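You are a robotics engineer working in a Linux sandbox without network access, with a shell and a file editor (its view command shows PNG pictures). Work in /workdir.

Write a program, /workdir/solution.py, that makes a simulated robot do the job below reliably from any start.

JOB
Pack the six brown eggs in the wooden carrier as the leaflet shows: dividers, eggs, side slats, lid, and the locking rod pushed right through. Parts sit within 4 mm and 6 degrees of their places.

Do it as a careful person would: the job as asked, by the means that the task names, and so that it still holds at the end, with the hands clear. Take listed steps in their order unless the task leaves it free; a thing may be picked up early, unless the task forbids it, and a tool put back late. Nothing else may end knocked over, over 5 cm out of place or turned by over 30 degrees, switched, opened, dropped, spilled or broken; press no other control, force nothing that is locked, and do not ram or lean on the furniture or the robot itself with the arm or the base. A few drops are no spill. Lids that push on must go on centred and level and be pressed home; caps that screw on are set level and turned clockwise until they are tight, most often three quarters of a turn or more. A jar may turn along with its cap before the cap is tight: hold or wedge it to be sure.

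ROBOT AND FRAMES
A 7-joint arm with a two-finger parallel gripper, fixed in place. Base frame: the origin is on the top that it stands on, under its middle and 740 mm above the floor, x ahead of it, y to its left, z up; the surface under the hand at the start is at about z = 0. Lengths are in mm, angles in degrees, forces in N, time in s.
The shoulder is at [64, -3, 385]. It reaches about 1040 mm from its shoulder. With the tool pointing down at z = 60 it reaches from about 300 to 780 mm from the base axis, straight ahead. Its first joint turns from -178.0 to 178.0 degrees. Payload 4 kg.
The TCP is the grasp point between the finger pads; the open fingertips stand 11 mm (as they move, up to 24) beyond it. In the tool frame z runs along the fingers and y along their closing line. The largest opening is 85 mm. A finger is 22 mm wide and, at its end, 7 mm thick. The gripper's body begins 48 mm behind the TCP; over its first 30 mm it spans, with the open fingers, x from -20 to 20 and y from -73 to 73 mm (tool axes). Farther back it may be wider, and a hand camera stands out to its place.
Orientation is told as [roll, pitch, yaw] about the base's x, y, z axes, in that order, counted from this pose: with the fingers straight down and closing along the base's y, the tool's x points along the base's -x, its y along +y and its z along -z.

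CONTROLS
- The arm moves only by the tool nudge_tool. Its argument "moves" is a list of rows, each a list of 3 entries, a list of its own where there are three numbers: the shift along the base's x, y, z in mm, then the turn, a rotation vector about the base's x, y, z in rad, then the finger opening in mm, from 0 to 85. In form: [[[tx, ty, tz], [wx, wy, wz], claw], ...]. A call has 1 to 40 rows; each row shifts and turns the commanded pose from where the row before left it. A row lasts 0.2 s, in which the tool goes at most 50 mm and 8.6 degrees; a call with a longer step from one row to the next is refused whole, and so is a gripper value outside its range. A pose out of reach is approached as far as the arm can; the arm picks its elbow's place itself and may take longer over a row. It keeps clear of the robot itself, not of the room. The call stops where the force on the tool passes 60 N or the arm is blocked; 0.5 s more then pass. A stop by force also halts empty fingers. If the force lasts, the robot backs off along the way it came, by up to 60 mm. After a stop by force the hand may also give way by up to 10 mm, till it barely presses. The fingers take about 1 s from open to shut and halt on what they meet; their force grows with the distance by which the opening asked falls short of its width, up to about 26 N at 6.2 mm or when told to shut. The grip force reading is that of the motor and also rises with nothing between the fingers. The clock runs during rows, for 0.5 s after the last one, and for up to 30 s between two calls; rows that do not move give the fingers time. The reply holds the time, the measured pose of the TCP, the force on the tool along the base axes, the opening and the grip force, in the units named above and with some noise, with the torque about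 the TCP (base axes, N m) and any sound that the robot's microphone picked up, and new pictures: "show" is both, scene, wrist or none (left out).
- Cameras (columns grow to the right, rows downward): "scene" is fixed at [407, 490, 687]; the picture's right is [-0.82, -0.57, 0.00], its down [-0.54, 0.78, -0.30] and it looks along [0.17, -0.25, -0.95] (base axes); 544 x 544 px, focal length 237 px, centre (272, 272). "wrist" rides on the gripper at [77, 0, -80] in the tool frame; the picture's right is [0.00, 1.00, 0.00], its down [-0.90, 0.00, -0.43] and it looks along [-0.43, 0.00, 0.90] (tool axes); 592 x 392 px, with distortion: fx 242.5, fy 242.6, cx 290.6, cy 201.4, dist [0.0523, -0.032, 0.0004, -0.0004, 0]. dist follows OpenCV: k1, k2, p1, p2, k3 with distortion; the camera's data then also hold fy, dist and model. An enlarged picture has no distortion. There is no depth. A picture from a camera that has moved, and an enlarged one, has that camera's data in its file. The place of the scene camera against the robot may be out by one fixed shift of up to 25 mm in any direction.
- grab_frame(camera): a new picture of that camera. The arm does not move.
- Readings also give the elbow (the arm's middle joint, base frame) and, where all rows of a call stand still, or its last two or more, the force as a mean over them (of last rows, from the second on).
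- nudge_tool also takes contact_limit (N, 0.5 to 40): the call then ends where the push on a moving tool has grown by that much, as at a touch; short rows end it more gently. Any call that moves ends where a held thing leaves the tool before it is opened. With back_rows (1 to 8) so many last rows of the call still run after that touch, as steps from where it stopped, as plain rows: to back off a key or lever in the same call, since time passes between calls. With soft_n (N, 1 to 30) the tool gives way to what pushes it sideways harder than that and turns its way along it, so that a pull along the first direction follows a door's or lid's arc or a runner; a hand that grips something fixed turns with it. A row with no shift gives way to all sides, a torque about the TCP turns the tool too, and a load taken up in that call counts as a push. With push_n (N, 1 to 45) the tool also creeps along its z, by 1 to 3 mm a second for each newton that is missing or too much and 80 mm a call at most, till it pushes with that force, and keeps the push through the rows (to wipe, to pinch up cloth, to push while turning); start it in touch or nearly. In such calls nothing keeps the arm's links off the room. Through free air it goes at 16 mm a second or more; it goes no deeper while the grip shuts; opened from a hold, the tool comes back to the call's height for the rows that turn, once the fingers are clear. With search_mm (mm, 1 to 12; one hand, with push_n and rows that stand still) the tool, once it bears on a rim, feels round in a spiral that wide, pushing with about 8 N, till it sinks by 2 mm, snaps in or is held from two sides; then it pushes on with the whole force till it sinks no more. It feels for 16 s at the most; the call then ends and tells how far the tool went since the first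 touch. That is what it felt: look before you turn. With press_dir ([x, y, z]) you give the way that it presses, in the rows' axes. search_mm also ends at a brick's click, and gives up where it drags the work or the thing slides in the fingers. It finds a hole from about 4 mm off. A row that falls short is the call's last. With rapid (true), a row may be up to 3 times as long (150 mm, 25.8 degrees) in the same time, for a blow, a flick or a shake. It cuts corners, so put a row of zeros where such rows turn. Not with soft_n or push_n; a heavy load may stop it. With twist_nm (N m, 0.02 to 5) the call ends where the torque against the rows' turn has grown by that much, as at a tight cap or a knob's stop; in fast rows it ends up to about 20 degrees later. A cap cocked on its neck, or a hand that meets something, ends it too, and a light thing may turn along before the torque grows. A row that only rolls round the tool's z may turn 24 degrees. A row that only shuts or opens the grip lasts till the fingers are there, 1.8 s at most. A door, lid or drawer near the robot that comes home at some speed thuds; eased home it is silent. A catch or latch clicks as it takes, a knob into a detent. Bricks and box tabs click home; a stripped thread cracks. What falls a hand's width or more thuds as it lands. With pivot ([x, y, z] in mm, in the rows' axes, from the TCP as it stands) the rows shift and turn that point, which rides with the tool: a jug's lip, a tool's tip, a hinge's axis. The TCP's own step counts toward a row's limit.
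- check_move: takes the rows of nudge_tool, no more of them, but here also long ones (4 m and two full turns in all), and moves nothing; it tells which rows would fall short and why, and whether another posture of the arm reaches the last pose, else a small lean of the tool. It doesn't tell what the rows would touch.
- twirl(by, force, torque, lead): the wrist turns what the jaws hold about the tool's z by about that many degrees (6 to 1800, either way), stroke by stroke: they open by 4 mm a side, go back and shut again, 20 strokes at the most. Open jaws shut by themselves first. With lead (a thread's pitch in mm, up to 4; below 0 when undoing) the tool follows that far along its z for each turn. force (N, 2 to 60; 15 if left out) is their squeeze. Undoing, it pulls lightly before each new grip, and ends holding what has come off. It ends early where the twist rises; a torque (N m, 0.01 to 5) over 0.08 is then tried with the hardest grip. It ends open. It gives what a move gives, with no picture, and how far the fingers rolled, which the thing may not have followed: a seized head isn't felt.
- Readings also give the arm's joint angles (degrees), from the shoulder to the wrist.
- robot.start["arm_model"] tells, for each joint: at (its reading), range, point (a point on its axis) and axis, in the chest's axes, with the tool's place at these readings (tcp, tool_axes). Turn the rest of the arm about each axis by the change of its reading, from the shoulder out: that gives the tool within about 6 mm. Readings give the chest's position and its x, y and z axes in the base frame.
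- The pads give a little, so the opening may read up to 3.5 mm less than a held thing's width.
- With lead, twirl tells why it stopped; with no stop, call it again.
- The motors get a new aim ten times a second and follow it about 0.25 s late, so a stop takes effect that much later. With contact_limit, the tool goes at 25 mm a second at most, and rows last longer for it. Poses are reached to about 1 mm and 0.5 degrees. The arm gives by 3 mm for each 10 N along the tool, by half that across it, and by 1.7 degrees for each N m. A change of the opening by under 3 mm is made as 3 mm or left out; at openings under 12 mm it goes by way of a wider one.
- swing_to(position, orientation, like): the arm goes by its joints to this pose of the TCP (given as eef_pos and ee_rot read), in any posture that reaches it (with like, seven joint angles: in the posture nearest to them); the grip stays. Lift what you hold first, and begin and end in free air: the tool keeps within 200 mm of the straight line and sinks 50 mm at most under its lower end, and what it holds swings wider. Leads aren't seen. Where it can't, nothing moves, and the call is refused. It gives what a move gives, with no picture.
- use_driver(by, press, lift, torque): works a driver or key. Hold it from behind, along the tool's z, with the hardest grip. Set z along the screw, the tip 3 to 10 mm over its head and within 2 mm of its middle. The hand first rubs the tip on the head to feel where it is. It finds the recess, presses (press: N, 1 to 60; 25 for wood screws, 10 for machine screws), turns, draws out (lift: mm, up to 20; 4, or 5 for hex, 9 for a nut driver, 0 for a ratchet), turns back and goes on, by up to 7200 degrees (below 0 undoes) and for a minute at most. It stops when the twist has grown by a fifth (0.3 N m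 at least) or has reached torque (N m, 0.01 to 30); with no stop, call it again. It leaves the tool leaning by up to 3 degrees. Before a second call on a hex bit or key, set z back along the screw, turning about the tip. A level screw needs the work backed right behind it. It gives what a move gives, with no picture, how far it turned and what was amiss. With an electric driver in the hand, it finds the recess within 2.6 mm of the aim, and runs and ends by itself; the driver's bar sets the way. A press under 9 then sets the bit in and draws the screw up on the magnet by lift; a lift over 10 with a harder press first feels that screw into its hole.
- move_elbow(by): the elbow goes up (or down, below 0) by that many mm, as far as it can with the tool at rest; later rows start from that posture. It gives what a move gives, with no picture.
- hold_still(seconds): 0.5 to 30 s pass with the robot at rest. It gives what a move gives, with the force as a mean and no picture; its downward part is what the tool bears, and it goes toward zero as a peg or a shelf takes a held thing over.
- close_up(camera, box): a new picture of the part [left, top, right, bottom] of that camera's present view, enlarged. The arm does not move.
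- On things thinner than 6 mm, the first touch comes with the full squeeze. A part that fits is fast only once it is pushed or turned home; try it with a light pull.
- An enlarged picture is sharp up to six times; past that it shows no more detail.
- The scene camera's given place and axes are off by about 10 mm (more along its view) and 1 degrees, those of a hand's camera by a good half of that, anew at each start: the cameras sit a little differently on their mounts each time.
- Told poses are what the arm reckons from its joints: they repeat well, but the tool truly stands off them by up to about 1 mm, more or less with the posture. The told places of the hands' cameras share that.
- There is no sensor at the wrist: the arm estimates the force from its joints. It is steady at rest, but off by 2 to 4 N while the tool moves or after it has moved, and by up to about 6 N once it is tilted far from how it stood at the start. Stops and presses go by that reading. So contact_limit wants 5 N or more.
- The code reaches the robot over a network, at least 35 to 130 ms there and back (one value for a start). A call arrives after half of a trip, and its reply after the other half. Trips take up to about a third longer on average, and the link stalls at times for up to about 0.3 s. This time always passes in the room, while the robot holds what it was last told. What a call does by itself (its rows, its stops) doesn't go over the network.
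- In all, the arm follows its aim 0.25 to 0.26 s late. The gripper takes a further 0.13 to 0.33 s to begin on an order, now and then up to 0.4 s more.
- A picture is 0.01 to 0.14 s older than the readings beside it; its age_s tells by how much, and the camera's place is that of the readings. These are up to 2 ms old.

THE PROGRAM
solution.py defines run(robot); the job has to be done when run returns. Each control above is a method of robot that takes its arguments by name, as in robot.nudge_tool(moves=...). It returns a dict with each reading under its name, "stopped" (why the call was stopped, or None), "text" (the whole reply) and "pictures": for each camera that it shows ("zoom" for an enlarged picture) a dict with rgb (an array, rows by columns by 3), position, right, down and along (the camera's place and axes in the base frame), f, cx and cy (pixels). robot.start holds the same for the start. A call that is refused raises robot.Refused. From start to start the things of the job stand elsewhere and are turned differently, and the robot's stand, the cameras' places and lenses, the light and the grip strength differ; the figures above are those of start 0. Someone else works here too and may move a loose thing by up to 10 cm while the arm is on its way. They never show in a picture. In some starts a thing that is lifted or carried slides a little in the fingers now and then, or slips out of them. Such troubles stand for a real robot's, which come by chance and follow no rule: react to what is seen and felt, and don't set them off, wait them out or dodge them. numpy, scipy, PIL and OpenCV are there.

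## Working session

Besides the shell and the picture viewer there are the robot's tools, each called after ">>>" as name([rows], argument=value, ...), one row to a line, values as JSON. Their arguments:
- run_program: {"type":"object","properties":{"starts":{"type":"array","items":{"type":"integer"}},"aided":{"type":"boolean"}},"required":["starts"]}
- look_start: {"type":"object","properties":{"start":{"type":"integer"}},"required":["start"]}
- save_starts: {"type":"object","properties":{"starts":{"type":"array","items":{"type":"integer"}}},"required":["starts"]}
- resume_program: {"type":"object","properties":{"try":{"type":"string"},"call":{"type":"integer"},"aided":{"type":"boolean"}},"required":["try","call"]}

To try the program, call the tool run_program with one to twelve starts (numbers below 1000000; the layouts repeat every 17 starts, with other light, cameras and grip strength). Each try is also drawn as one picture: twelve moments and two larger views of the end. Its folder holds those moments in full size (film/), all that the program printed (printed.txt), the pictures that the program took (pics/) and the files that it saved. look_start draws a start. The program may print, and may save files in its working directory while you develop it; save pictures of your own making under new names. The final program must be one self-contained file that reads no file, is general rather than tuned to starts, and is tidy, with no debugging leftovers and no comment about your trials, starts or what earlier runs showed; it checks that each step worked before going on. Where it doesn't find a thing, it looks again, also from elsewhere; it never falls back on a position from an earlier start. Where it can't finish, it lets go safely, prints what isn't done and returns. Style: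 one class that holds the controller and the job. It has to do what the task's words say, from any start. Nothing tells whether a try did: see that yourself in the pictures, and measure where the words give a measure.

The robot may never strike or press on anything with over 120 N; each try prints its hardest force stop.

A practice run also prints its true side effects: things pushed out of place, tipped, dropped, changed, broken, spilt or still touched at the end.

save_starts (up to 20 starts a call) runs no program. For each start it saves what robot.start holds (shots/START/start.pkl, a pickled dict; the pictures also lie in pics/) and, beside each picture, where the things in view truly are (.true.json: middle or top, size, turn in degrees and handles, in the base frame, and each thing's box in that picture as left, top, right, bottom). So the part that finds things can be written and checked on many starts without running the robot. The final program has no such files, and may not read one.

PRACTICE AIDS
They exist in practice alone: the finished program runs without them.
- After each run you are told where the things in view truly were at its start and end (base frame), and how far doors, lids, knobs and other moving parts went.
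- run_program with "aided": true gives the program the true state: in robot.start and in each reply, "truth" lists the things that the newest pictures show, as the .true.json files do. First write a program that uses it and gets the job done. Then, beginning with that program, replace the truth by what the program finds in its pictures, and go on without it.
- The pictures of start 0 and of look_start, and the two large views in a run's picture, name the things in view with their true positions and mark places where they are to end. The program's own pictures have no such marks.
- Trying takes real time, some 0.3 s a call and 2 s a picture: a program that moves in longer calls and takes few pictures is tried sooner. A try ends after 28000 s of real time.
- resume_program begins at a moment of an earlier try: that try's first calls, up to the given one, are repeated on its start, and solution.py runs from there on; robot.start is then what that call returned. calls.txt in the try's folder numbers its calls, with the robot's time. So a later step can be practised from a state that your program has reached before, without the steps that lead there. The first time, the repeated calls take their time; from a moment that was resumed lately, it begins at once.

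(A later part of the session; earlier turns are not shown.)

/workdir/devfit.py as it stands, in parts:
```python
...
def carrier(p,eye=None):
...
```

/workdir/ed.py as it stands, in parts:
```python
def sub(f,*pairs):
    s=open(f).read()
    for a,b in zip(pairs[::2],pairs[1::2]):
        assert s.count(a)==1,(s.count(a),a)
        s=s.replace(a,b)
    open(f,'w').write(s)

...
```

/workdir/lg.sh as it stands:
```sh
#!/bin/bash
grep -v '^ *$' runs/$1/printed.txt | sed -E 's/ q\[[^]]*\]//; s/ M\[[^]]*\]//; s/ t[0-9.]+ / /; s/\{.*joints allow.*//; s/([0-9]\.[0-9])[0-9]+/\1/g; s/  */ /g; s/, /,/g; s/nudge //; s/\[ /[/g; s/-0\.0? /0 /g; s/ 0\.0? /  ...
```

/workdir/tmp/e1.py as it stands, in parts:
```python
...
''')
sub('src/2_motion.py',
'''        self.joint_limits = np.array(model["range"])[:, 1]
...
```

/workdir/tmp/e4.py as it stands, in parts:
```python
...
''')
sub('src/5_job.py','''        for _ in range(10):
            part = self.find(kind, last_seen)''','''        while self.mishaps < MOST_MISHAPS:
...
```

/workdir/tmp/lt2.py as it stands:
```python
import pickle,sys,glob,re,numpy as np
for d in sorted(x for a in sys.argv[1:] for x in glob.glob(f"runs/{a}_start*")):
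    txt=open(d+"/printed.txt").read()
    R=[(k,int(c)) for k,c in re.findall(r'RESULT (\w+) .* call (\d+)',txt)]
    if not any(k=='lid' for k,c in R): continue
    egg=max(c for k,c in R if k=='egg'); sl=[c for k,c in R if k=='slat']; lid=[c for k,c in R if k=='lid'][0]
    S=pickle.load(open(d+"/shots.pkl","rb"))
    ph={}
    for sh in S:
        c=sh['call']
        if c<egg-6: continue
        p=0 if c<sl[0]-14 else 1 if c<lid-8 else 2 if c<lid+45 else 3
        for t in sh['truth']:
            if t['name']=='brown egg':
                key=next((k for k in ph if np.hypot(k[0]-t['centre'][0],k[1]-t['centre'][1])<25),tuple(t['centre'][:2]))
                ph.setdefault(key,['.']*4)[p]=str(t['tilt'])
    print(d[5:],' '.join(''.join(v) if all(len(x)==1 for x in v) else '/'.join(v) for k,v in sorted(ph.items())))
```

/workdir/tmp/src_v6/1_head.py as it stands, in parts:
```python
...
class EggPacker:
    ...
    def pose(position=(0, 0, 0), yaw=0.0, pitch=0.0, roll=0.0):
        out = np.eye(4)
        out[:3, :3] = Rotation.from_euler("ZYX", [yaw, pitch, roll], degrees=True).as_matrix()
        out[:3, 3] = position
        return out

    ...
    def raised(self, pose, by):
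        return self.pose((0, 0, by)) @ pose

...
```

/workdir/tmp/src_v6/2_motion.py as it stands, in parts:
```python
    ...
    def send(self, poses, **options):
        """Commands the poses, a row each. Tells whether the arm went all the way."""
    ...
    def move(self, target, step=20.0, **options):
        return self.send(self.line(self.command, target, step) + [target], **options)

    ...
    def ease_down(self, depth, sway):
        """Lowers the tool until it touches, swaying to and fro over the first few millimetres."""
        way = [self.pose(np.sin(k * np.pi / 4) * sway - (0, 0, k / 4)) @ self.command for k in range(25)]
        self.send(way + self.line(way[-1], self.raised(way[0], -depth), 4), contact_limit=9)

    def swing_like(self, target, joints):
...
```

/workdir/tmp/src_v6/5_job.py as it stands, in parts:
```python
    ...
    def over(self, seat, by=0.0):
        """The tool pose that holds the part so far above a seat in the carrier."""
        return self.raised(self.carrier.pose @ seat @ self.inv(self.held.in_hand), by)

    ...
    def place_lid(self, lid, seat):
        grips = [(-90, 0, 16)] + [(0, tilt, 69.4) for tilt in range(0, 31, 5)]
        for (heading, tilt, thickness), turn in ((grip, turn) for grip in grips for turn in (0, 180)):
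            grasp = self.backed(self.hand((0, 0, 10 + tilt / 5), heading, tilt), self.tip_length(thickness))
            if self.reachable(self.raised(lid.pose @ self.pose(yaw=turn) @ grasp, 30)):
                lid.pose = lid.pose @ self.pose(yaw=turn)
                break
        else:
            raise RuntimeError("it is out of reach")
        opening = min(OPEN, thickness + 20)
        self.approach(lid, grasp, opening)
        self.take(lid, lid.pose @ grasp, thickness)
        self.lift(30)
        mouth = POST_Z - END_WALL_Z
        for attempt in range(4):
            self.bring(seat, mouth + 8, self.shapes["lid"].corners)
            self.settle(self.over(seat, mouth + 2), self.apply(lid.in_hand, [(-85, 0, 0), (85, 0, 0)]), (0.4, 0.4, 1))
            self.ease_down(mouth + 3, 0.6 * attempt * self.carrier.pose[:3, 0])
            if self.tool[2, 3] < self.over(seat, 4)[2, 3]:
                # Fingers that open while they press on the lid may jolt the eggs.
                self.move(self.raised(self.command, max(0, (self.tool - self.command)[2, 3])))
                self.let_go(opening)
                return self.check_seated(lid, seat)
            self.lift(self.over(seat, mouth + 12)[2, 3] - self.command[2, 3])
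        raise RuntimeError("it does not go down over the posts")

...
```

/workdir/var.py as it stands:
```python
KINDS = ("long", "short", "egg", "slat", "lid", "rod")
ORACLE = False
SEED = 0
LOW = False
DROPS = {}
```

>>> resume_program(try="057_start160", call=626, aided=true)

```text
start 160: the program ran to its end; ended at 1070 s after 5 calls; force stops 0; side effects: none; picture: runs/058_start160/film.png
truly, at the start (base frame, mm): egg carrier middle [493.0, 37.0, 64.0], turned 73.0 degrees; long divider middle [341.0, -185.0, 24.0], turned 50.0 degrees; short divider middle [403.0, -237.0, 24.0], turned 50.0 degrees; side slat middle [310.0, -160.0, 26.0], turned 50.0 degrees; short divider middle [372.0, -211.0, 24.0], turned 50.0 degrees; side slat middle [279.0, -134.0, 26.0], turned 50.0 degrees; brown egg middle [655.0, 153.0, 37.0], turned 50.0 degrees; brown egg middle [703.0, 211.0, 37.0], turned 50.0 degrees; brown egg middle [750.0, 268.0, 37.0], turned 50.0 degrees; brown egg middle [713.0, 105.0, 37.0], turned 50.0 degrees; brown egg middle [761.0, 163.0, 37.0], turned 50.0 degrees; brown egg middle [808.0, 221.0, 37.0], turned 50.0 degrees; carrier lid middle [622.0, 341.0, 15.0], turned 43.0 degrees; locking rod middle [165.0, -91.0, 28.0], turned -44.0 degrees; slotted board middle [341.0, -185.0, 9.0], turned 50.0 degrees
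truly, at the end (base frame, mm): egg carrier middle [493.0, 37.0, 64.0], turned 74.0 degrees; carrier lid middle [492.0, 37.0, 87.0], turned 74.0 degrees; locking rod middle [165.0, -91.0, 28.0], turned -44.0 degrees; slotted board middle [342.0, -187.0, 9.0], turned 50.0 degrees; egg board middle [731.0, 186.0, 7.0], turned 50.0 degrees; carrier leaflet middle [297.0, 287.0, 133.0], turned 45.0 degrees; rod rest middle [164.0, -92.0, 15.0], turned 46.0 degrees
start [493.8, 36.8, 106.4] [-1.4, 0.2, 0.5] None [([506.0, -27.0], 5), ([521.0, 28.0], 2), ([537.0, 84.0], 1), ([450.0, -11.0], 6), ([466.0, 46.0], 4), ([482.0, 101.0], 4)] [[493.0, 37.0, 64.0], [493.0, 36.0, 88.0]]
opened [493.2, 37.0, 106.5] [-0.5, -1.1, 0.6] None [([506.0, -27.0], 5), ([521.0, 28.0], 2), ([537.0, 84.0], 1), ([450.0, -11.0], 6), ([466.0, 46.0], 4), ([482.0, 101.0], 4)] [[493.0, 37.0, 64.0], [492.0, 37.0, 87.0]]
up [493.6, 37.2, 146.8] [-0.5, 0.8, -1.3] None [([506.0, -27.0], 5), ([521.0, 28.0], 2), ([537.0, 84.0], 1), ([450.0, -11.0], 6), ([466.0, 46.0], 4), ([482.0, 101.0], 4)] [[493.0, 37.0, 64.0], [492.0, 37.0, 87.0]]
```

```bash
cd /workdir && cat > solution.py <<'EOF'
import numpy as np, time
def run(robot):
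    rng = np.random.default_rng(4)
    def state():
        t = robot.close_up(camera="wrist", box=[170, 80, 410, 320]).get("truth") or []
        return np.array([(x["tilt"], x["yaw"]) for x in t if x["name"] == "brown egg"]), [x["centre"][:2] for x in t if x["name"] == "egg carrier"]
    row = lambda d, w=7.0: [[float(v) for v in d], [0, 0, 0], w]
    Z = (0, 0, 0)
    was = None
    with open("cycles.txt", "w") as f:
      for n in range(60):
        d = np.array([*rng.uniform(-0.6, 0.6, 2).round(1), 0]) * (n > 0)
        line = []
        if n == 0:
            stages = [[row(Z)] + [row((0, 0, -0.2 - 0.1 * (k % 2))) for k in range(24)] + [row((0, 0, -3.8 + 0.1 * (k % 3 == 0))) for k in range(14)]]
        else:
            stages = [[row(d)] + [row((0, 0, -4))] * 12, [row((0, 0, -3.6))] * 2 + [row((0, 0, -3.5))]]
        stages += [[row((0, 0, 1)), row(Z)], [row((0, 0, 9.7))] + [row((0, 0, 12))] * 4 + [row(-d)]]
        for k, rows in enumerate(stages):
            r = robot.nudge_tool(moves=rows, **({"contact_limit": 9} if k < len(stages) - 2 else {}))
            now, c = state()
            ch = 0 if was is None else int(np.abs(now - was).max())
            was = now
            line.append(f"{r['eef_pos']}{r['ft_force']}{'STOP' if r['stopped'] else ''} CH{ch}".replace(", ", ","))
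            if ch > 1 or n == 0 or r["stopped"]: print(n, k, d, line[-1], now[:, 0], c)
        print(n, d, *line, now[:, 0], c, file=f)
        if abs(r["eef_pos"][2] - 164.6) > 1: robot.nudge_tool(moves=[row((0, 0, 164.6 - r["eef_pos"][2])), row(Z)])
EOF
```

```text
(no output)
```

>>> resume_program(try="057_start160", call=624, aided=true)

```text
start 160: the program crashed; ended at 1250 s after 184 calls; force stops 0; side effects: carrier lid is still touched; picture: runs/059_start160/film.png
truly, at the start (base frame, mm): egg carrier middle [493.0, 37.0, 64.0], turned 73.0 degrees; long divider middle [341.0, -185.0, 24.0], turned 50.0 degrees; short divider middle [403.0, -237.0, 24.0], turned 50.0 degrees; side slat middle [310.0, -160.0, 26.0], turned 50.0 degrees; short divider middle [372.0, -211.0, 24.0], turned 50.0 degrees; side slat middle [279.0, -134.0, 26.0], turned 50.0 degrees; brown egg middle [655.0, 153.0, 37.0], turned 50.0 degrees; brown egg middle [703.0, 211.0, 37.0], turned 50.0 degrees; brown egg middle [750.0, 268.0, 37.0], turned 50.0 degrees; brown egg middle [713.0, 105.0, 37.0], turned 50.0 degrees; brown egg middle [761.0, 163.0, 37.0], turned 50.0 degrees; brown egg middle [808.0, 221.0, 37.0], turned 50.0 degrees; carrier lid middle [622.0, 341.0, 15.0], turned 43.0 degrees; locking rod middle [165.0, -91.0, 28.0], turned -44.0 degrees; slotted board middle [341.0, -185.0, 9.0], turned 50.0 degrees
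truly, at the end (base frame, mm): egg carrier middle [493.0, 37.0, 64.0], turned 74.0 degrees; carrier lid middle [492.0, 37.0, 97.0], turned 74.0 degrees; locking rod middle [165.0, -91.0, 28.0], turned -44.0 degrees; slotted board middle [342.0, -187.0, 9.0], turned 50.0 degrees; egg board middle [731.0, 186.0, 7.0], turned 50.0 degrees; carrier leaflet middle [297.0, 287.0, 133.0], turned 45.0 degrees; rod rest middle [164.0, -92.0, 15.0], turned 46.0 degrees
0 0 [0. 0. 0.] [493.4,37.1,106.7][-0.5,0.4,4.3] CH0 [4. 1. 1. 1. 1. 0.] [[493.0, 37.0]]
0 1 [0. 0. 0.] [493.4,37.1,106.7][-0.3,0.2,2.0] CH0 [4. 1. 1. 1. 1. 0.] [[493.0, 37.0]]
0 2 [0. 0. 0.] [493.3,36.6,164.0][-0.1,0.4,-2.5] CH1 [4. 1. 1. 1. 1. 1.] [[493.0, 37.0]]
Traceback (most recent call last):
  File "solution.py", line 22, in run
    ch = 0 if was is None else int(np.abs(now - was).max())
                                          ~~~~^~~~~
ValueError: operands could not be broadcast together with shapes (0,) (6,2)
```

```bash
cd /workdir; cut -c1-260 runs/059_start160/cycles.txt | sed 's/  */ /g'
```

```text
0 [0. 0. 0.] [493.4,37.1,106.7][-0.5,0.4,4.3] CH0 [493.4,37.1,106.7][-0.3,0.2,2.0] CH0 [493.3,36.6,164.0][-0.1,0.4,-2.5] CH1 [4. 1. 1. 1. 1. 1.] [[493.0, 37.0]]
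1 [ 0.6 -0.5 0. ] [494.3,36.6,115.7][-1.0,0.1,1.6] CH0 [494.5,36.5,106.8][-0.4,-1.1,5.5] CH0 [494.5,36.5,106.7][-0.2,-1.0,4.4] CH0 [493.9,36.4,164.7][-1.0,0.8,-1.9] CH0 [4. 1. 1. 1. 1. 1.] [[493.0, 37.0]]
2 [ 0.1 -0.1 0. ] [493.5,37.0,116.0][0.4,1.0,0.7] CH0 [493.9,36.9,106.5][-0.2,-0.5,4.0] CH0 [493.7,37.0,106.5][-0.5,-0.2,3.0] CH0 [493.4,36.9,164.6][1.1,0.8,-2.1] CH0 [4. 1. 1. 1. 1. 1.] [[493.0, 37.0]]
3 [ 0.4 -0.4 0. ] [493.9,36.5,116.3][1.0,0.0,0.6] CH0 [494.4,36.8,106.6][0.4,-0.4,1.5] CH0 [494.2,36.8,106.6][0.0,-0.5,1.3] CH0 [493.1,37.1,164.5][0.4,-0.5,-2.7] CH0 [4. 1. 1. 1. 1. 1.] [[493.0, 37.0]]
4 [0.4 0.1 0. ] [493.5,37.1,116.1][-0.2,-0.1,0.1] CH0 [493.9,37.4,106.5][-0.6,-0.2,3.3] CH0 [493.9,37.3,106.5][-0.1,-0.3,2.6] CH0 [493.1,36.8,164.3][0.3,-1.5,-1.6] CH0 [4. 1. 1. 1. 1. 1.] [[493.0, 37.0]]
5 [ 0.5 -0. 0. ] [493.8,37.6,116.0][-2.2,-0.4,1.4] CH0 [494.0,37.1,106.3][0.5,-0.1,2.5] CH0 [493.6,37.5,106.3][-0.1,0.4,1.7] CH0 [493.2,36.9,164.3][-0.2,1.3,-2.2] CH0 [4. 1. 1. 1. 1. 1.] [[493.0, 37.0]]
6 [-0.1 0.3 0. ] [493.0,37.2,115.6][0.8,-0.3,0.4] CH0 [493.3,37.6,106.3][0.5,0.3,2.9] CH0 [493.0,37.8,106.3][0.0,1.1,2.5] CH0 [493.5,37.0,164.0][-0.4,-0.7,-3.3] CH0 [4. 1. 1. 1. 1. 1.] [[493.0, 37.0]]
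7 [ 0.6 -0.2 0. ] [493.9,36.7,116.4][0.5,-0.6,0.4] CH0 [494.4,36.9,106.5][0.0,-0.1,2.6] CH0 [494.3,36.9,106.5][0.4,-0.1,1.1] CH0 [493.6,36.5,163.7][-0.1,-0.6,-1.5] CH1 [4. 1. 1. 2. 1. 1.] [[493.0, 37.0]]
8 [0.6 0.5 0. ] [494.0,37.9,116.0][0.4,-0.6,0.1] CH1 [494.1,38.1,106.1][-0.7,-0.1,3.6] CH0 [494.4,37.9,106.1][0.9,-0.2,1.8] CH0 [493.5,36.7,164.2][-0.7,-0.4,-1.0] CH0 [4. 1. 1. 2. 1. 1.] [[493.0, 37.0]]
9 [-0.4 0.1 0. ] [492.7,37.2,116.0][1.4,0.4,0.3] CH0 [493.1,37.3,106.1][-1.1,-0.4,3.1] CH0 [493.1,37.2,106.7][-0.6,-0.3,0.6] CH0 [493.5,37.1,164.3][-0.5,-0.9,-2.8] CH0 [4. 1. 1. 2. 1. 1.] [[493.0, 37.0]]
10 [0.2 0.5 0. ] [493.3,37.8,116.1][-0.5,1.1,0.9] CH0 [494.1,37.8,106.0][-0.5,-0.3,2.3] CH0 [493.7,37.6,106.6][-0.4,-0.6,-0.1] CH0 [493.5,37.7,164.5][0.0,1.3,-3.7] CH0 [4. 1. 1. 2. 1. 1.] [[493.0, 37.0]]
11 [ 0.2 -0.4 0. ] [493.4,36.9,116.2][1.2,0.2,0.6] CH0 [493.9,36.8,106.2][0.6,-0.7,1.1] CH0 [493.0,36.8,106.6][0.1,-0.6,-0.2] CH0 [493.4,37.4,164.1][-0.6,-0.6,-0.5] CH0 [4. 1. 1. 2. 1. 1.] [[493.0, 37.0]]
12 [-0. -0. 0.] [492.9,37.1,116.0][-0.3,-0.9,0.7] CH0 [493.8,37.2,106.0][0.4,-0.2,3.3] CH0 [493.6,37.1,106.7][0.0,0.0,1.4] CH0 [493.4,37.1,164.3][-0.7,-0.5,-3.1] CH0 [4. 1. 1. 2. 1. 1.] [[493.0, 37.0]]
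13 [0. 0.6 0. ] [493.2,37.9,116.1][-0.4,1.3,0.3] CH0 [493.6,38.0,105.8][0.3,0.1,3.4] CH0 [493.1,38.0,106.4][0.3,0.2,0.1] CH0 [493.2,36.8,164.2][0.4,0.4,-2.6] CH0 [4. 1. 1. 2. 1. 1.] [[493.0, 37.0]]
14 [-0.2 -0.3 0. ] [492.6,36.8,116.0][0.8,-0.1,1.2] CH0 [493.6,36.9,106.0][-0.1,0.5,3.8] CH0 [493.4,36.8,106.4][0.1,0.6,2.5] CH0 [493.2,36.8,164.4][0.0,0.1,-1.0] CH0 [4. 1. 1. 2. 1. 1.] [[493.0, 37.0]]
15 [0. 0.2 0. ] [493.3,37.2,116.2][0.7,-1.1,0.3] CH0 [493.4,37.4,105.8][0.8,-0.8,2.2] CH0 [493.4,37.4,106.4][1.9,-1.0,1.2] CH0 [493.4,37.4,164.3][-0.3,-0.7,-2.3] CH0 [4. 1. 1. 2. 1. 1.] [[493.0, 37.0]]
16 [0.5 0.1 0. ] [493.4,37.3,115.8][0.2,1.1,0.1] CH0 [494.2,37.3,105.8][0.8,0.5,2.3] CH0 [493.8,37.2,106.4][0.8,0.3,0.7] CH0 [493.5,37.3,164.3][0.5,-1.1,-2.2] CH0 [4. 1. 1. 2. 1. 1.] [[493.0, 37.0]]
17 [-0.3 0.5 0. ] [492.5,37.4,115.9][-0.3,-0.8,0.4] CH0 [493.5,37.6,105.9][0.6,0.2,0.7] CH0 [493.0,37.6,106.5][1.1,0.3,0.2] CH0 [493.4,36.8,164.1][-0.7,-0.5,-0.5] CH0 [4. 1. 1. 2. 1. 1.] [[493.0, 37.0]]
18 [-0. 0.2 0. ] [492.9,37.0,116.3][0.5,0.3,-0.2] CH0 [493.3,37.2,105.7][0.7,-0.5,1.9] CH0 [493.6,37.2,106.4][0.6,-0.9,1.3] CH0 [493.3,37.2,164.2][0.0,0.1,-1.5] CH0 [4. 1. 1. 2. 1. 1.] [[493.0, 37.0]]
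19 [-0. -0.3 0. ] [492.7,37.0,116.1][-0.2,-0.4,-0.1] CH0 [494.0,36.8,105.6][-1.6,-0.5,1.3] CH0 [493.6,36.6,106.2][-1.3,-0.9,-0.4] CH0 [493.6,36.6,164.5][-0.4,1.3,-1.1] CH0 [4. 1. 1. 2. 1. 1.] [[493.0, 37.0]]
20 [0.2 0.3 0. ] [493.2,37.5,116.0][-0.9,-0.2,1.5] CH0 [493.9,37.6,105.7][-0.6,0.3,1.4] CH0 [493.8,37.5,106.5][-0.6,-0.1,0.5] CH0 [493.6,37.3,164.0][-1.5,-1.3,-2.2] CH0 [4. 1. 1. 2. 1. 1.] [[493.0, 37.0]]
21 [-0.4 -0. 0. ] [492.6,37.1,115.9][0.4,-0.3,0.8] CH0 [492.6,36.9,105.7][0.5,-0.2,0.4] CH0 [492.7,37.0,106.5][0.1,-0.1,-0.8] CH0 [493.1,36.9,164.3][0.7,-1.1,-2.6] CH0 [4. 1. 1. 2. 1. 1.] [[493.0, 37.0]]
22 [-0.2 -0.4 0. ] [492.8,36.9,115.5][-0.5,-0.3,-0.6] CH0 [493.3,36.4,105.9][0.6,0.9,0.4] CH0 [493.1,36.4,106.4][1.0,0.0,-0.2] CH0 [493.5,37.0,164.3][0.0,-0.5,-0.7] CH0 [4. 1. 1. 2. 1. 1.] [[493.0, 37.0]]
```

```bash
cd /workdir && cat > solution.py <<'EOF'
def run(robot):
    def show(tag, r):
        t = robot.close_up(camera="wrist", box=[170, 80, 410, 320]).get("truth") or []
        print(tag, r["eef_pos"], r["ft_force"], r["stopped"], [(x["centre"][:2], x["tilt"]) for x in t if x["name"] == "brown egg"], [x["centre"] for x in t if "carrier" in x["name"]])
    show("start", robot.start)
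    row = lambda dz, w=7.0: [[0, 0, dz], [0, 0, 0], w]
    r = robot.nudge_tool(moves=[row(0, 36)] * 3)
    r = robot.nudge_tool(moves=[row(8, 36)] * 5 + [row(0, 36)])
    show("up", r)
EOF
```

```text
(no output)
```

>>> resume_program(try="057_start160", call=625, aided=true)

```text
start 160: the program ran to its end; ended at 1069 s after 4 calls; force stops 0; side effects: none; picture: runs/060_start160/film.png
truly, at the start (base frame, mm): egg carrier middle [493.0, 37.0, 64.0], turned 73.0 degrees; long divider middle [341.0, -185.0, 24.0], turned 50.0 degrees; short divider middle [403.0, -237.0, 24.0], turned 50.0 degrees; side slat middle [310.0, -160.0, 26.0], turned 50.0 degrees; short divider middle [372.0, -211.0, 24.0], turned 50.0 degrees; side slat middle [279.0, -134.0, 26.0], turned 50.0 degrees; brown egg middle [655.0, 153.0, 37.0], turned 50.0 degrees; brown egg middle [703.0, 211.0, 37.0], turned 50.0 degrees; brown egg middle [750.0, 268.0, 37.0], turned 50.0 degrees; brown egg middle [713.0, 105.0, 37.0], turned 50.0 degrees; brown egg middle [761.0, 163.0, 37.0], turned 50.0 degrees; brown egg middle [808.0, 221.0, 37.0], turned 50.0 degrees; carrier lid middle [622.0, 341.0, 15.0], turned 43.0 degrees; locking rod middle [165.0, -91.0, 28.0], turned -44.0 degrees; slotted board middle [341.0, -185.0, 9.0], turned 50.0 degrees
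truly, at the end (base frame, mm): egg carrier middle [493.0, 37.0, 64.0], turned 74.0 degrees; carrier lid middle [492.0, 37.0, 87.0], turned 74.0 degrees; locking rod middle [165.0, -91.0, 28.0], turned -44.0 degrees; slotted board middle [342.0, -187.0, 9.0], turned 50.0 degrees; egg board middle [731.0, 186.0, 7.0], turned 50.0 degrees; carrier leaflet middle [297.0, 287.0, 133.0], turned 45.0 degrees; rod rest middle [164.0, -92.0, 15.0], turned 46.0 degrees
start [493.4, 37.3, 106.7] [-1.2, -0.4, 3.9] None [([521.0, 28.0], 2), ([450.0, -11.0], 6), ([466.0, 46.0], 4)] [[493.0, 37.0, 64.0], [492.0, 37.0, 87.0], [297.0, 287.0, 133.0]]
up [493.8, 37.1, 145.5] [0.6, -0.6, -1.5] None [] []
```

```bash
cd /workdir && python3 - <<'EOF'
from ed import sub
sub('src/5_job.py', '''            self.ease_down(mouth + 3, 0.6 * attempt * self.carrier.pose[:3, 0])
            if self.tool[2, 3] < self.over(seat, 4)[2, 3]:
                # Fingers that open while they press on the lid may jolt the eggs.
                self.move(self.raised(self.command, max(0, (self.tool - self.command)[2, 3])))
''', '''            # The lid is set down without pressure, so as not to jolt the eggs.
            self.ease_down((self.tool - self.over(seat, -0.4))[2, 3], 0.6 * attempt * self.carrier.pose[:3, 0])
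            if self.tool[2, 3] < self.over(seat, 4)[2, 3]:
''')
sub('src/2_motion.py', '''        """Lowers the tool until it touches, swaying to and fro over the first few millimetres."""
''', '''        """Lowers the tool until it touches: swaying to and fro for the first few millimetres, slowly for the last."""
''', '''        self.send(way + self.line(way[-1], self.raised(way[0], -depth), 4), contact_limit=9)
''', '''        for left, step in ((3, 4), (0, 0.5)):
            way += self.line(way[-1], self.raised(way[0], left - depth), step)
        self.send(way, contact_limit=9)
''')
EOF
sed -n 598,610p src/5_job.py; awk 'length>120' src/*.py; grep -n "ease_down" src/*.py
```

```text
        self.lift(30)
        mouth = POST_Z - END_WALL_Z
        for attempt in range(4):
            self.bring(seat, mouth + 8, self.shapes["lid"].corners)
            self.settle(self.over(seat, mouth + 2), self.apply(lid.in_hand, [(-85, 0, 0), (85, 0, 0)]), (0.4, 0.4, 1))
            # The lid is set down without pressure, so as not to jolt the eggs.
            self.ease_down((self.tool - self.over(seat, -0.4))[2, 3], 0.6 * attempt * self.carrier.pose[:3, 0])
            if self.tool[2, 3] < self.over(seat, 4)[2, 3]:
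                self.let_go(opening)
                return self.check_seated(lid, seat)
            self.lift(self.over(seat, mouth + 12)[2, 3] - self.command[2, 3])
        raise RuntimeError("it does not go down over the posts")

src/2_motion.py:126:    def ease_down(self, depth, sway):
src/5_job.py:604:            self.ease_down((self.tool - self.over(seat, -0.4))[2, 3], 0.6 * attempt * self.carrier.pose[:3, 0])
src/5_job.py:743:                    self.ease_down(10, 1.3 * tool[:3, 1])
```

```bash
cd /workdir && python3 - <<'EOF'
from ed import sub
sub('src/5_job.py', 'self.ease_down((self.tool - self.over(seat, -0.4))[2, 3], 0.6', 'self.ease_down(mouth + 2.4, 0.6')
EOF
./mk.sh tail.py var.py
```

```text
(no output)
```

>>> run_program(starts=[163,164,165,166,167,168,169,170], aided=true)

```text
start 163: the program ran to its end; ended at 1318 s after 798 calls; force stops 0; side effects: none; picture: runs/061_start163/film.png
truly, at the start (base frame, mm): egg carrier middle [488.0, 32.0, 64.0], turned 47.0 degrees; long divider middle [332.0, -226.0, 24.0], turned 44.0 degrees; short divider middle [388.0, -283.0, 24.0], turned 44.0 degrees; side slat middle [304.0, -197.0, 26.0], turned 44.0 degrees; short divider middle [360.0, -254.0, 24.0], turned 44.0 degrees; side slat middle [276.0, -169.0, 26.0], turned 44.0 degrees; brown egg middle [692.0, 107.0, 37.0], turned 45.0 degrees; brown egg middle [745.0, 160.0, 37.0], turned 45.0 degrees; brown egg middle [798.0, 212.0, 37.0], turned 45.0 degrees; brown egg middle [745.0, 53.0, 37.0], turned 45.0 degrees; brown egg middle [798.0, 106.0, 37.0], turned 45.0 degrees; brown egg middle [851.0, 159.0, 37.0], turned 45.0 degrees; carrier lid middle [685.0, 340.0, 15.0], turned 53.0 degrees; locking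 rod middle [227.0, -60.0, 28.0], turned -21.0 degrees; carrier leaflet middle [386.0, 352.0, 133.0], turned 50.0 degrees
truly, at the end (base frame, mm): egg carrier middle [489.0, 32.0, 64.0], turned 47.0 degrees; carrier lid middle [489.0, 32.0, 87.0], turned 47.0 degrees; locking rod middle [485.0, 29.0, 109.0], turned 137.0 degrees; carrier leaflet middle [386.0, 352.0, 133.0], turned 50.0 degrees; rod rest middle [227.0, -61.0, 15.0], turned 69.0 degrees; slotted board middle [332.0, -226.0, 9.0], turned 44.0 degrees; egg board middle [771.0, 133.0, 7.0], turned 45.0 degrees

start 164: the program ran to its end; ended at 1510 s after 863 calls; force stops 0; side effects: none; picture: runs/061_start164/film.png
truly, at the start (base frame, mm): egg carrier middle [495.0, 8.0, 64.0], turned 24.0 degrees; long divider middle [337.0, -190.0, 24.0], turned 56.0 degrees; short divider middle [403.0, -235.0, 24.0], turned 56.0 degrees; side slat middle [304.0, -168.0, 26.0], turned 56.0 degrees; short divider middle [370.0, -213.0, 24.0], turned 56.0 degrees; side slat middle [271.0, -145.0, 26.0], turned 56.0 degrees; brown egg middle [690.0, 117.0, 37.0], turned 57.0 degrees; brown egg middle [730.0, 180.0, 37.0], turned 57.0 degrees; brown egg middle [771.0, 243.0, 37.0], turned 57.0 degrees; brown egg middle [753.0, 76.0, 37.0], turned 57.0 degrees; brown egg middle [793.0, 139.0, 37.0], turned 57.0 degrees; brown egg middle [834.0, 202.0, 37.0], turned 57.0 degrees; carrier lid middle [621.0, 311.0, 15.0], turned 46.0 degrees; locking rod middle [186.0, -72.0, 28.0], turned -52.0 degrees; slotted board middle [337.0, -190.0, 9.0], turned 56.0 degrees
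truly, at the end (base frame, mm): egg carrier middle [494.0, 8.0, 64.0], turned 24.0 degrees; side slat middle [471.0, 63.0, 56.0], turned 24.0 degrees; carrier lid middle [494.0, 7.0, 87.0], turned 24.0 degrees; locking rod middle [491.0, 6.0, 109.0], turned 114.0 degrees; carrier leaflet middle [276.0, 265.0, 133.0], turned 43.0 degrees; slotted board middle [337.0, -190.0, 9.0], turned 56.0 degrees; egg board middle [762.0, 159.0, 7.0], turned 57.0 degrees; rod rest middle [185.0, -72.0, 15.0], turned 38.0 degrees

start 165: the program ran to its end; ended at 1629 s after 852 calls; force stops 0; side effects: none; picture: runs/061_start165/film.png
truly, at the start (base frame, mm): egg carrier middle [468.0, 121.0, 64.0], turned 47.0 degrees; long divider middle [340.0, -176.0, 24.0], turned 59.0 degrees; short divider middle [409.0, -217.0, 24.0], turned 59.0 degrees; side slat middle [305.0, -156.0, 26.0], turned 59.0 degrees; short divider middle [374.0, -196.0, 24.0], turned 59.0 degrees; side slat middle [271.0, -135.0, 26.0], turned 59.0 degrees; brown egg middle [636.0, 167.0, 37.0], turned 45.0 degrees; brown egg middle [689.0, 220.0, 37.0], turned 45.0 degrees; brown egg middle [743.0, 273.0, 37.0], turned 45.0 degrees; brown egg middle [689.0, 114.0, 37.0], turned 45.0 degrees; brown egg middle [742.0, 167.0, 37.0], turned 45.0 degrees; brown egg middle [795.0, 220.0, 37.0], turned 45.0 degrees; carrier lid middle [633.0, 361.0, 15.0], turned 38.0 degrees; locking rod middle [257.0, -40.0, 28.0], turned -45.0 degrees; slotted board middle [340.0, -176.0, 9.0], turned 59.0 degrees; rod rest middle [256.0, -41.0, 15.0], turned 45.0 degrees
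truly, at the end (base frame, mm): egg carrier middle [468.0, 121.0, 64.0], turned 47.0 degrees; side slat middle [425.0, 162.0, 56.0], turned -133.0 degrees; carrier lid middle [468.0, 120.0, 87.0], turned 46.0 degrees; locking rod middle [465.0, 118.0, 109.0], turned 137.0 degrees; carrier leaflet middle [268.0, 300.0, 133.0], turned 41.0 degrees; rod rest middle [256.0, -41.0, 15.0], turned 45.0 degrees; egg board middle [715.0, 193.0, 7.0], turned 45.0 degrees; slotted board middle [340.0, -176.0, 9.0], turned 59.0 degrees

start 166: the program ran to its end; ended at 1313 s after 756 calls; force stops 0; side effects: none; picture: runs/061_start166/film.png
truly, at the start (base frame, mm): egg carrier middle [487.0, 74.0, 64.0], turned 68.0 degrees; long divider middle [300.0, -199.0, 24.0], turned 43.0 degrees; short divider middle [354.0, -258.0, 24.0], turned 43.0 degrees; side slat middle [273.0, -169.0, 26.0], turned 43.0 degrees; short divider middle [327.0, -228.0, 24.0], turned 43.0 degrees; side slat middle [246.0, -140.0, 26.0], turned 43.0 degrees; brown egg middle [665.0, 166.0, 37.0], turned 55.0 degrees; brown egg middle [708.0, 227.0, 37.0], turned 55.0 degrees; brown egg middle [752.0, 288.0, 37.0], turned 55.0 degrees; brown egg middle [726.0, 122.0, 37.0], turned 55.0 degrees; brown egg middle [770.0, 184.0, 37.0], turned 55.0 degrees; brown egg middle [813.0, 245.0, 37.0], turned 55.0 degrees; carrier lid middle [604.0, 343.0, 15.0], turned 42.0 degrees; locking rod middle [225.0, 14.0, 28.0], turned -48.0 degrees; carrier leaflet middle [281.0, 326.0, 133.0], turned 48.0 degrees; egg board middle [739.0, 205.0, 7.0], turned 55.0 degrees
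truly, at the end (base frame, mm): egg carrier middle [488.0, 75.0, 64.0], turned 68.0 degrees; side slat middle [432.0, 97.0, 56.0], turned 68.0 degrees; carrier lid middle [488.0, 74.0, 87.0], turned 68.0 degrees; locking rod middle [487.0, 71.0, 109.0], turned 158.0 degrees; carrier leaflet middle [281.0, 326.0, 133.0], turned 48.0 degrees; rod rest middle [225.0, 13.0, 15.0], turned 42.0 degrees; egg board middle [739.0, 205.0, 7.0], turned 55.0 degrees; slotted board middle [300.0, -199.0, 9.0], turned 43.0 degrees

start 167: the program ran to its end; ended at 1521 s after 860 calls; force stops 0; side effects: none; picture: runs/061_start167/film.png
truly, at the start (base frame, mm): egg carrier middle [480.0, 89.0, 64.0], turned 71.0 degrees; long divider middle [300.0, -210.0, 24.0], turned 55.0 degrees; short divider middle [366.0, -256.0, 24.0], turned 55.0 degrees; side slat middle [267.0, -188.0, 26.0], turned 55.0 degrees; short divider middle [333.0, -233.0, 24.0], turned 55.0 degrees; side slat middle [234.0, -165.0, 26.0], turned 55.0 degrees; brown egg middle [666.0, 166.0, 37.0], turned 55.0 degrees; brown egg middle [709.0, 227.0, 37.0], turned 55.0 degrees; brown egg middle [753.0, 288.0, 37.0], turned 55.0 degrees; brown egg middle [727.0, 122.0, 37.0], turned 55.0 degrees; brown egg middle [771.0, 184.0, 37.0], turned 55.0 degrees; brown egg middle [814.0, 245.0, 37.0], turned 55.0 degrees; carrier lid middle [587.0, 320.0, 15.0], turned 47.0 degrees; locking rod middle [198.0, -43.0, 28.0], turned -56.0 degrees; carrier leaflet middle [258.0, 281.0, 133.0], turned 50.0 degrees
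truly, at the end (base frame, mm): egg carrier middle [432.0, 117.0, 64.0], turned 68.0 degrees; side slat middle [488.0, 94.0, 56.0], turned 68.0 degrees; carrier lid middle [432.0, 116.0, 87.0], turned 69.0 degrees; locking rod middle [431.0, 113.0, 109.0], turned 159.0 degrees; carrier leaflet middle [258.0, 281.0, 133.0], turned 50.0 degrees; rod rest middle [197.0, -44.0, 15.0], turned 34.0 degrees; slotted board middle [300.0, -210.0, 9.0], turned 56.0 degrees; egg board middle [740.0, 205.0, 7.0], turned 55.0 degrees

start 168: the program ran to its end; ended at 1513 s after 884 calls; force stops 0; side effects: none; picture: runs/061_start168/film.png
truly, at the start (base frame, mm): egg carrier middle [488.0, 83.0, 64.0], turned 50.0 degrees; long divider middle [325.0, -191.0, 24.0], turned 39.0 degrees; short divider middle [376.0, -253.0, 24.0], turned 39.0 degrees; side slat middle [300.0, -160.0, 26.0], turned 39.0 degrees; short divider middle [351.0, -222.0, 24.0], turned 39.0 degrees; side slat middle [274.0, -129.0, 26.0], turned 39.0 degrees; brown egg middle [658.0, 166.0, 37.0], turned 37.0 degrees; brown egg middle [718.0, 211.0, 37.0], turned 37.0 degrees; brown egg middle [778.0, 256.0, 37.0], turned 37.0 degrees; brown egg middle [703.0, 106.0, 37.0], turned 37.0 degrees; brown egg middle [763.0, 151.0, 37.0], turned 37.0 degrees; brown egg middle [823.0, 196.0, 37.0], turned 37.0 degrees; carrier lid middle [621.0, 329.0, 15.0], turned 38.0 degrees; locking rod middle [195.0, -125.0, 28.0], turned -45.0 degrees; slotted board middle [325.0, -191.0, 9.0], turned 39.0 degrees; rod rest middle [194.0, -125.0, 15.0], turned 45.0 degrees
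truly, at the end (base frame, mm): egg carrier middle [488.0, 83.0, 64.0], turned 50.0 degrees; side slat middle [442.0, 121.0, 56.0], turned 50.0 degrees; carrier lid middle [488.0, 83.0, 87.0], turned 50.0 degrees; locking rod middle [485.0, 79.0, 109.0], turned 140.0 degrees; carrier leaflet middle [258.0, 292.0, 133.0], turned 43.0 degrees; egg board middle [740.0, 181.0, 7.0], turned 37.0 degrees; slotted board middle [325.0, -191.0, 9.0], turned 39.0 degrees; rod rest middle [194.0, -125.0, 15.0], turned 45.0 degrees

start 169: the program ran to its end; ended at 1266 s after 725 calls; force stops 0; side effects: none; picture: runs/061_start169/film.png
truly, at the start (base frame, mm): egg carrier middle [452.0, 74.0, 64.0], turned 34.0 degrees; long divider middle [325.0, -144.0, 24.0], turned 54.0 degrees; short divider middle [390.0, -190.0, 24.0], turned 54.0 degrees; side slat middle [293.0, -120.0, 26.0], turned 54.0 degrees; short divider middle [358.0, -167.0, 24.0], turned 54.0 degrees; side slat middle [261.0, -97.0, 26.0], turned 54.0 degrees; brown egg middle [644.0, 154.0, 37.0], turned 52.0 degrees; brown egg middle [690.0, 213.0, 37.0], turned 52.0 degrees; brown egg middle [736.0, 272.0, 37.0], turned 52.0 degrees; brown egg middle [703.0, 108.0, 37.0], turned 52.0 degrees; brown egg middle [749.0, 167.0, 37.0], turned 52.0 degrees; brown egg middle [795.0, 226.0, 37.0], turned 52.0 degrees; carrier lid middle [574.0, 333.0, 15.0], turned 46.0 degrees; locking rod middle [202.0, -56.0, 28.0], turned -42.0 degrees; carrier leaflet middle [259.0, 304.0, 133.0], turned 49.0 degrees; rod rest middle [201.0, -56.0, 15.0], turned 48.0 degrees
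truly, at the end (base frame, mm): egg carrier middle [453.0, 74.0, 64.0], turned 34.0 degrees; side slat middle [486.0, 25.0, 56.0], turned 35.0 degrees; carrier lid middle [452.0, 74.0, 87.0], turned 34.0 degrees; locking rod middle [449.0, 73.0, 109.0], turned 124.0 degrees; carrier leaflet middle [259.0, 304.0, 133.0], turned 49.0 degrees; slotted board middle [325.0, -144.0, 9.0], turned 54.0 degrees; rod rest middle [201.0, -56.0, 15.0], turned 48.0 degrees; egg board middle [719.0, 190.0, 7.0], turned 52.0 degrees

start 170: the program ran to its end; ended at 1399 s after 802 calls; force stops 0; side effects: none; picture: runs/061_start170/film.png
truly, at the start (base frame, mm): egg carrier middle [544.0, 83.0, 64.0], turned 24.0 degrees; long divider middle [366.0, -116.0, 24.0], turned 66.0 degrees; short divider middle [439.0, -148.0, 24.0], turned 66.0 degrees; side slat middle [329.0, -99.0, 26.0], turned 66.0 degrees; short divider middle [403.0, -132.0, 24.0], turned 66.0 degrees; side slat middle [293.0, -83.0, 26.0], turned 66.0 degrees; brown egg middle [672.0, 210.0, 37.0], turned 47.0 degrees; brown egg middle [723.0, 265.0, 37.0], turned 47.0 degrees; brown egg middle [774.0, 320.0, 37.0], turned 47.0 degrees; brown egg middle [726.0, 159.0, 37.0], turned 47.0 degrees; brown egg middle [778.0, 214.0, 37.0], turned 47.0 degrees; brown egg middle [829.0, 269.0, 37.0], turned 47.0 degrees; carrier lid middle [623.0, 415.0, 15.0], turned 21.0 degrees; locking rod middle [292.0, 64.0, 28.0], turned -44.0 degrees; slotted board middle [366.0, -116.0, 9.0], turned 66.0 degrees; rod rest middle [291.0, 64.0, 15.0], turned 46.0 degrees
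truly, at the end (base frame, mm): egg carrier middle [570.0, 96.0, 64.0], turned 24.0 degrees; side slat middle [546.0, 151.0, 56.0], turned 24.0 degrees; carrier lid middle [571.0, 95.0, 87.0], turned 24.0 degrees; locking rod middle [566.0, 94.0, 109.0], turned 114.0 degrees; carrier leaflet middle [278.0, 243.0, 133.0], turned 45.0 degrees; egg board middle [750.0, 239.0, 7.0], turned 47.0 degrees; rod rest middle [291.0, 64.0, 15.0], turned 46.0 degrees; slotted board middle [366.0, -116.0, 9.0], turned 66.0 degrees
```

```bash
cd /workdir; python3 tmp/lt2.py 061; grep -H -E "Trouble|Stopped|ERROR|packed" runs/061_start*/printed.txt | cut -c1-200; for d in runs/061_start*; do n=$(grep "RESULT lid" $d/printed.txt | awk '{print $NF}'); echo $d; awk -v a=$((n-22)) -v b=$n '/^ #/{k=substr($1,2)+0} k>=a && k<=b' $d/printed.txt | grep -A4 "settle" | grep nudge | sed -E 's/ q\[[^]]*\]//; s/ M\[[^]]*\]//; s/ r\[[^]]*\]//; s/ t[0-9.]+//; s/ nudge//; s/  */ /g; s/, /,/g' | tr '\n' ' ' | cut -c1-260; echo; done
```

```text
061_start163 2222 1111 2222 1111 0111 2223
061_start164 2333 2222 1222 1111 1111 1222
061_start165 2333 1111 2222 0000 1111 2222
061_start166 2222 2111 0111 1111 1111 1111
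061_start167 2222 3222 2333 3333 0111 0111
061_start168 1111 2222 3333 2333 3334 1111
061_start169 2222 2222 1222 1111 1112 2222
061_start170 3334 3444 ...4 ...6 2223 1222 ...4 ...3 1112 2223 ...3 ...4
runs/061_start163/printed.txt:The carrier is packed and locked.
runs/061_start164/printed.txt:The carrier is packed and locked.
runs/061_start165/printed.txt:Trouble with the side slat: the arm did not get to [ 310. -149.  195.] (stopped in row 4: the held thing left the tool; the commanded pose is now the measured one).
runs/061_start165/printed.txt:Trouble with the side slat: it lies too far askew in the fingers.
runs/061_start165/printed.txt:The carrier is packed and locked.
runs/061_start166/printed.txt:The carrier is packed and locked.
runs/061_start167/printed.txt:Trouble with the egg: the arm did not get to [752. 288. 135.] (stopped in row 10: the held thing left the tool; the commanded pose is now the measured one).
runs/061_start167/printed.txt:The carrier is packed and locked.
runs/061_start168/printed.txt:Trouble with the short divider: it does not go into its slots.
runs/061_start168/printed.txt:The carrier is packed and locked.
runs/061_start169/printed.txt:The carrier is packed and locked.
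runs/061_start170/printed.txt:The carrier is packed and locked.
runs/061_start163
 #701 p[489.2,31.7,108.1] F[0.6,-1.4,1.4] w16.1 g22.4   #702 p[489.2,31.7,106.4] F[0.7,-1.4,3.4] w16.1 g22.2   #703 p[489.2,31.7,105.5] F[1.1,-1.7,2.5] w36.4 g0.1   #704 p[489.4,31.7,145.5] F[0.8,-0.5,0.9] w36.4 g0.1  

runs/061_start164
 #770 p[493.9,7.9,108.3] F[1.2,3.1,-0.2] w16.0 g34.4   #771 p[494.0,8.1,106.9] F[1.3,2.6,0.0] w16.0 g34.3   #772 p[494.3,7.9,106.1] F[1.3,2.7,0.6] w36.1 g0.1   #773 p[494.0,8.2,146.2] F[-1.3,0.0,-2.5] w36.1 g0.2  

runs/061_start165
 #767 p[467.9,119.3,107.8] F[-1.5,0.3,0.5] w15.9 g24.6   #768 p[468.4,119.3,106.5] F[-1.3,0.9,1.5] w15.9 g25.7   #769 p[468.4,119.5,105.3] F[-1.1,0.4,1.6] w36.5 g0.1   #770 p[468.5,119.5,145.6] F[-0.8,-0.6,1.6] w36.5 g0.0  

runs/061_start166
 #659 p[488.4,74.7,108.0] F[2.8,-0.5,0.0] w16.0 g24.3   #660 p[488.4,74.7,106.7] F[3.2,-0.3,0.8] w16.0 g24.2   #661 p[488.4,74.6,105.6] F[3.8,-0.1,1.1] w36.4 g0.1   #662 p[488.2,74.6,146.4] F[2.8,-0.4,-0.8] w36.4 g0.0  

runs/061_start167
 #777 p[433.5,116.6,113.7] F[0.3,-1.0,-0.5] w15.9 g15.1   #778 p[433.6,116.4,112.3] F[-0.6,-0.7,0.3] w15.9 g14.9   #779 p[433.6,116.4,112.3] F[-0.8,-1.0,0.3] w36.5 g0.1   #780 p[433.2,115.9,151.9] F[0.6,-3.0,-1.6] w36.5 g0.1  

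runs/061_start168
 #788 p[488.1,82.7,108.0] F[-1.6,1.2,1.5] w16.0 g32.6   #789 p[488.3,82.7,106.4] F[-0.8,1.3,2.6] w16.0 g32.3   #790 p[488.1,82.7,105.2] F[-1.2,2.0,3.0] w36.4 g0.1   #791 p[488.5,82.6,145.9] F[-1.1,1.3,0.0] w36.4 g0.1  

runs/061_start169
 #632 p[452.2,74.4,108.7] F[1.2,-0.9,0.7] w16.0 g21.2   #633 p[452.5,74.5,107.4] F[1.0,-1.8,1.1] w16.0 g21.3   #634 p[452.7,74.4,106.5] F[1.0,-2.1,1.2] w36.5 g0.1   #635 p[452.7,74.7,147.2] F[1.7,-1.4,0.9] w36.5 g0.0  

runs/061_start170
 #697 p[544.1,81.4,108.5] F[1.0,0.4,-0.5] w15.9 g18.2   #698 p[543.9,81.7,106.9] F[0.3,-0.5,0.5] w15.9 g18.0   #699 p[544.0,81.7,106.9] F[0.3,-0.5,1.4] w36.3 g0.0   #700 p[544.3,81.9,146.5] F[0.6,0.2,0.6] w36.3 g0.0  
```

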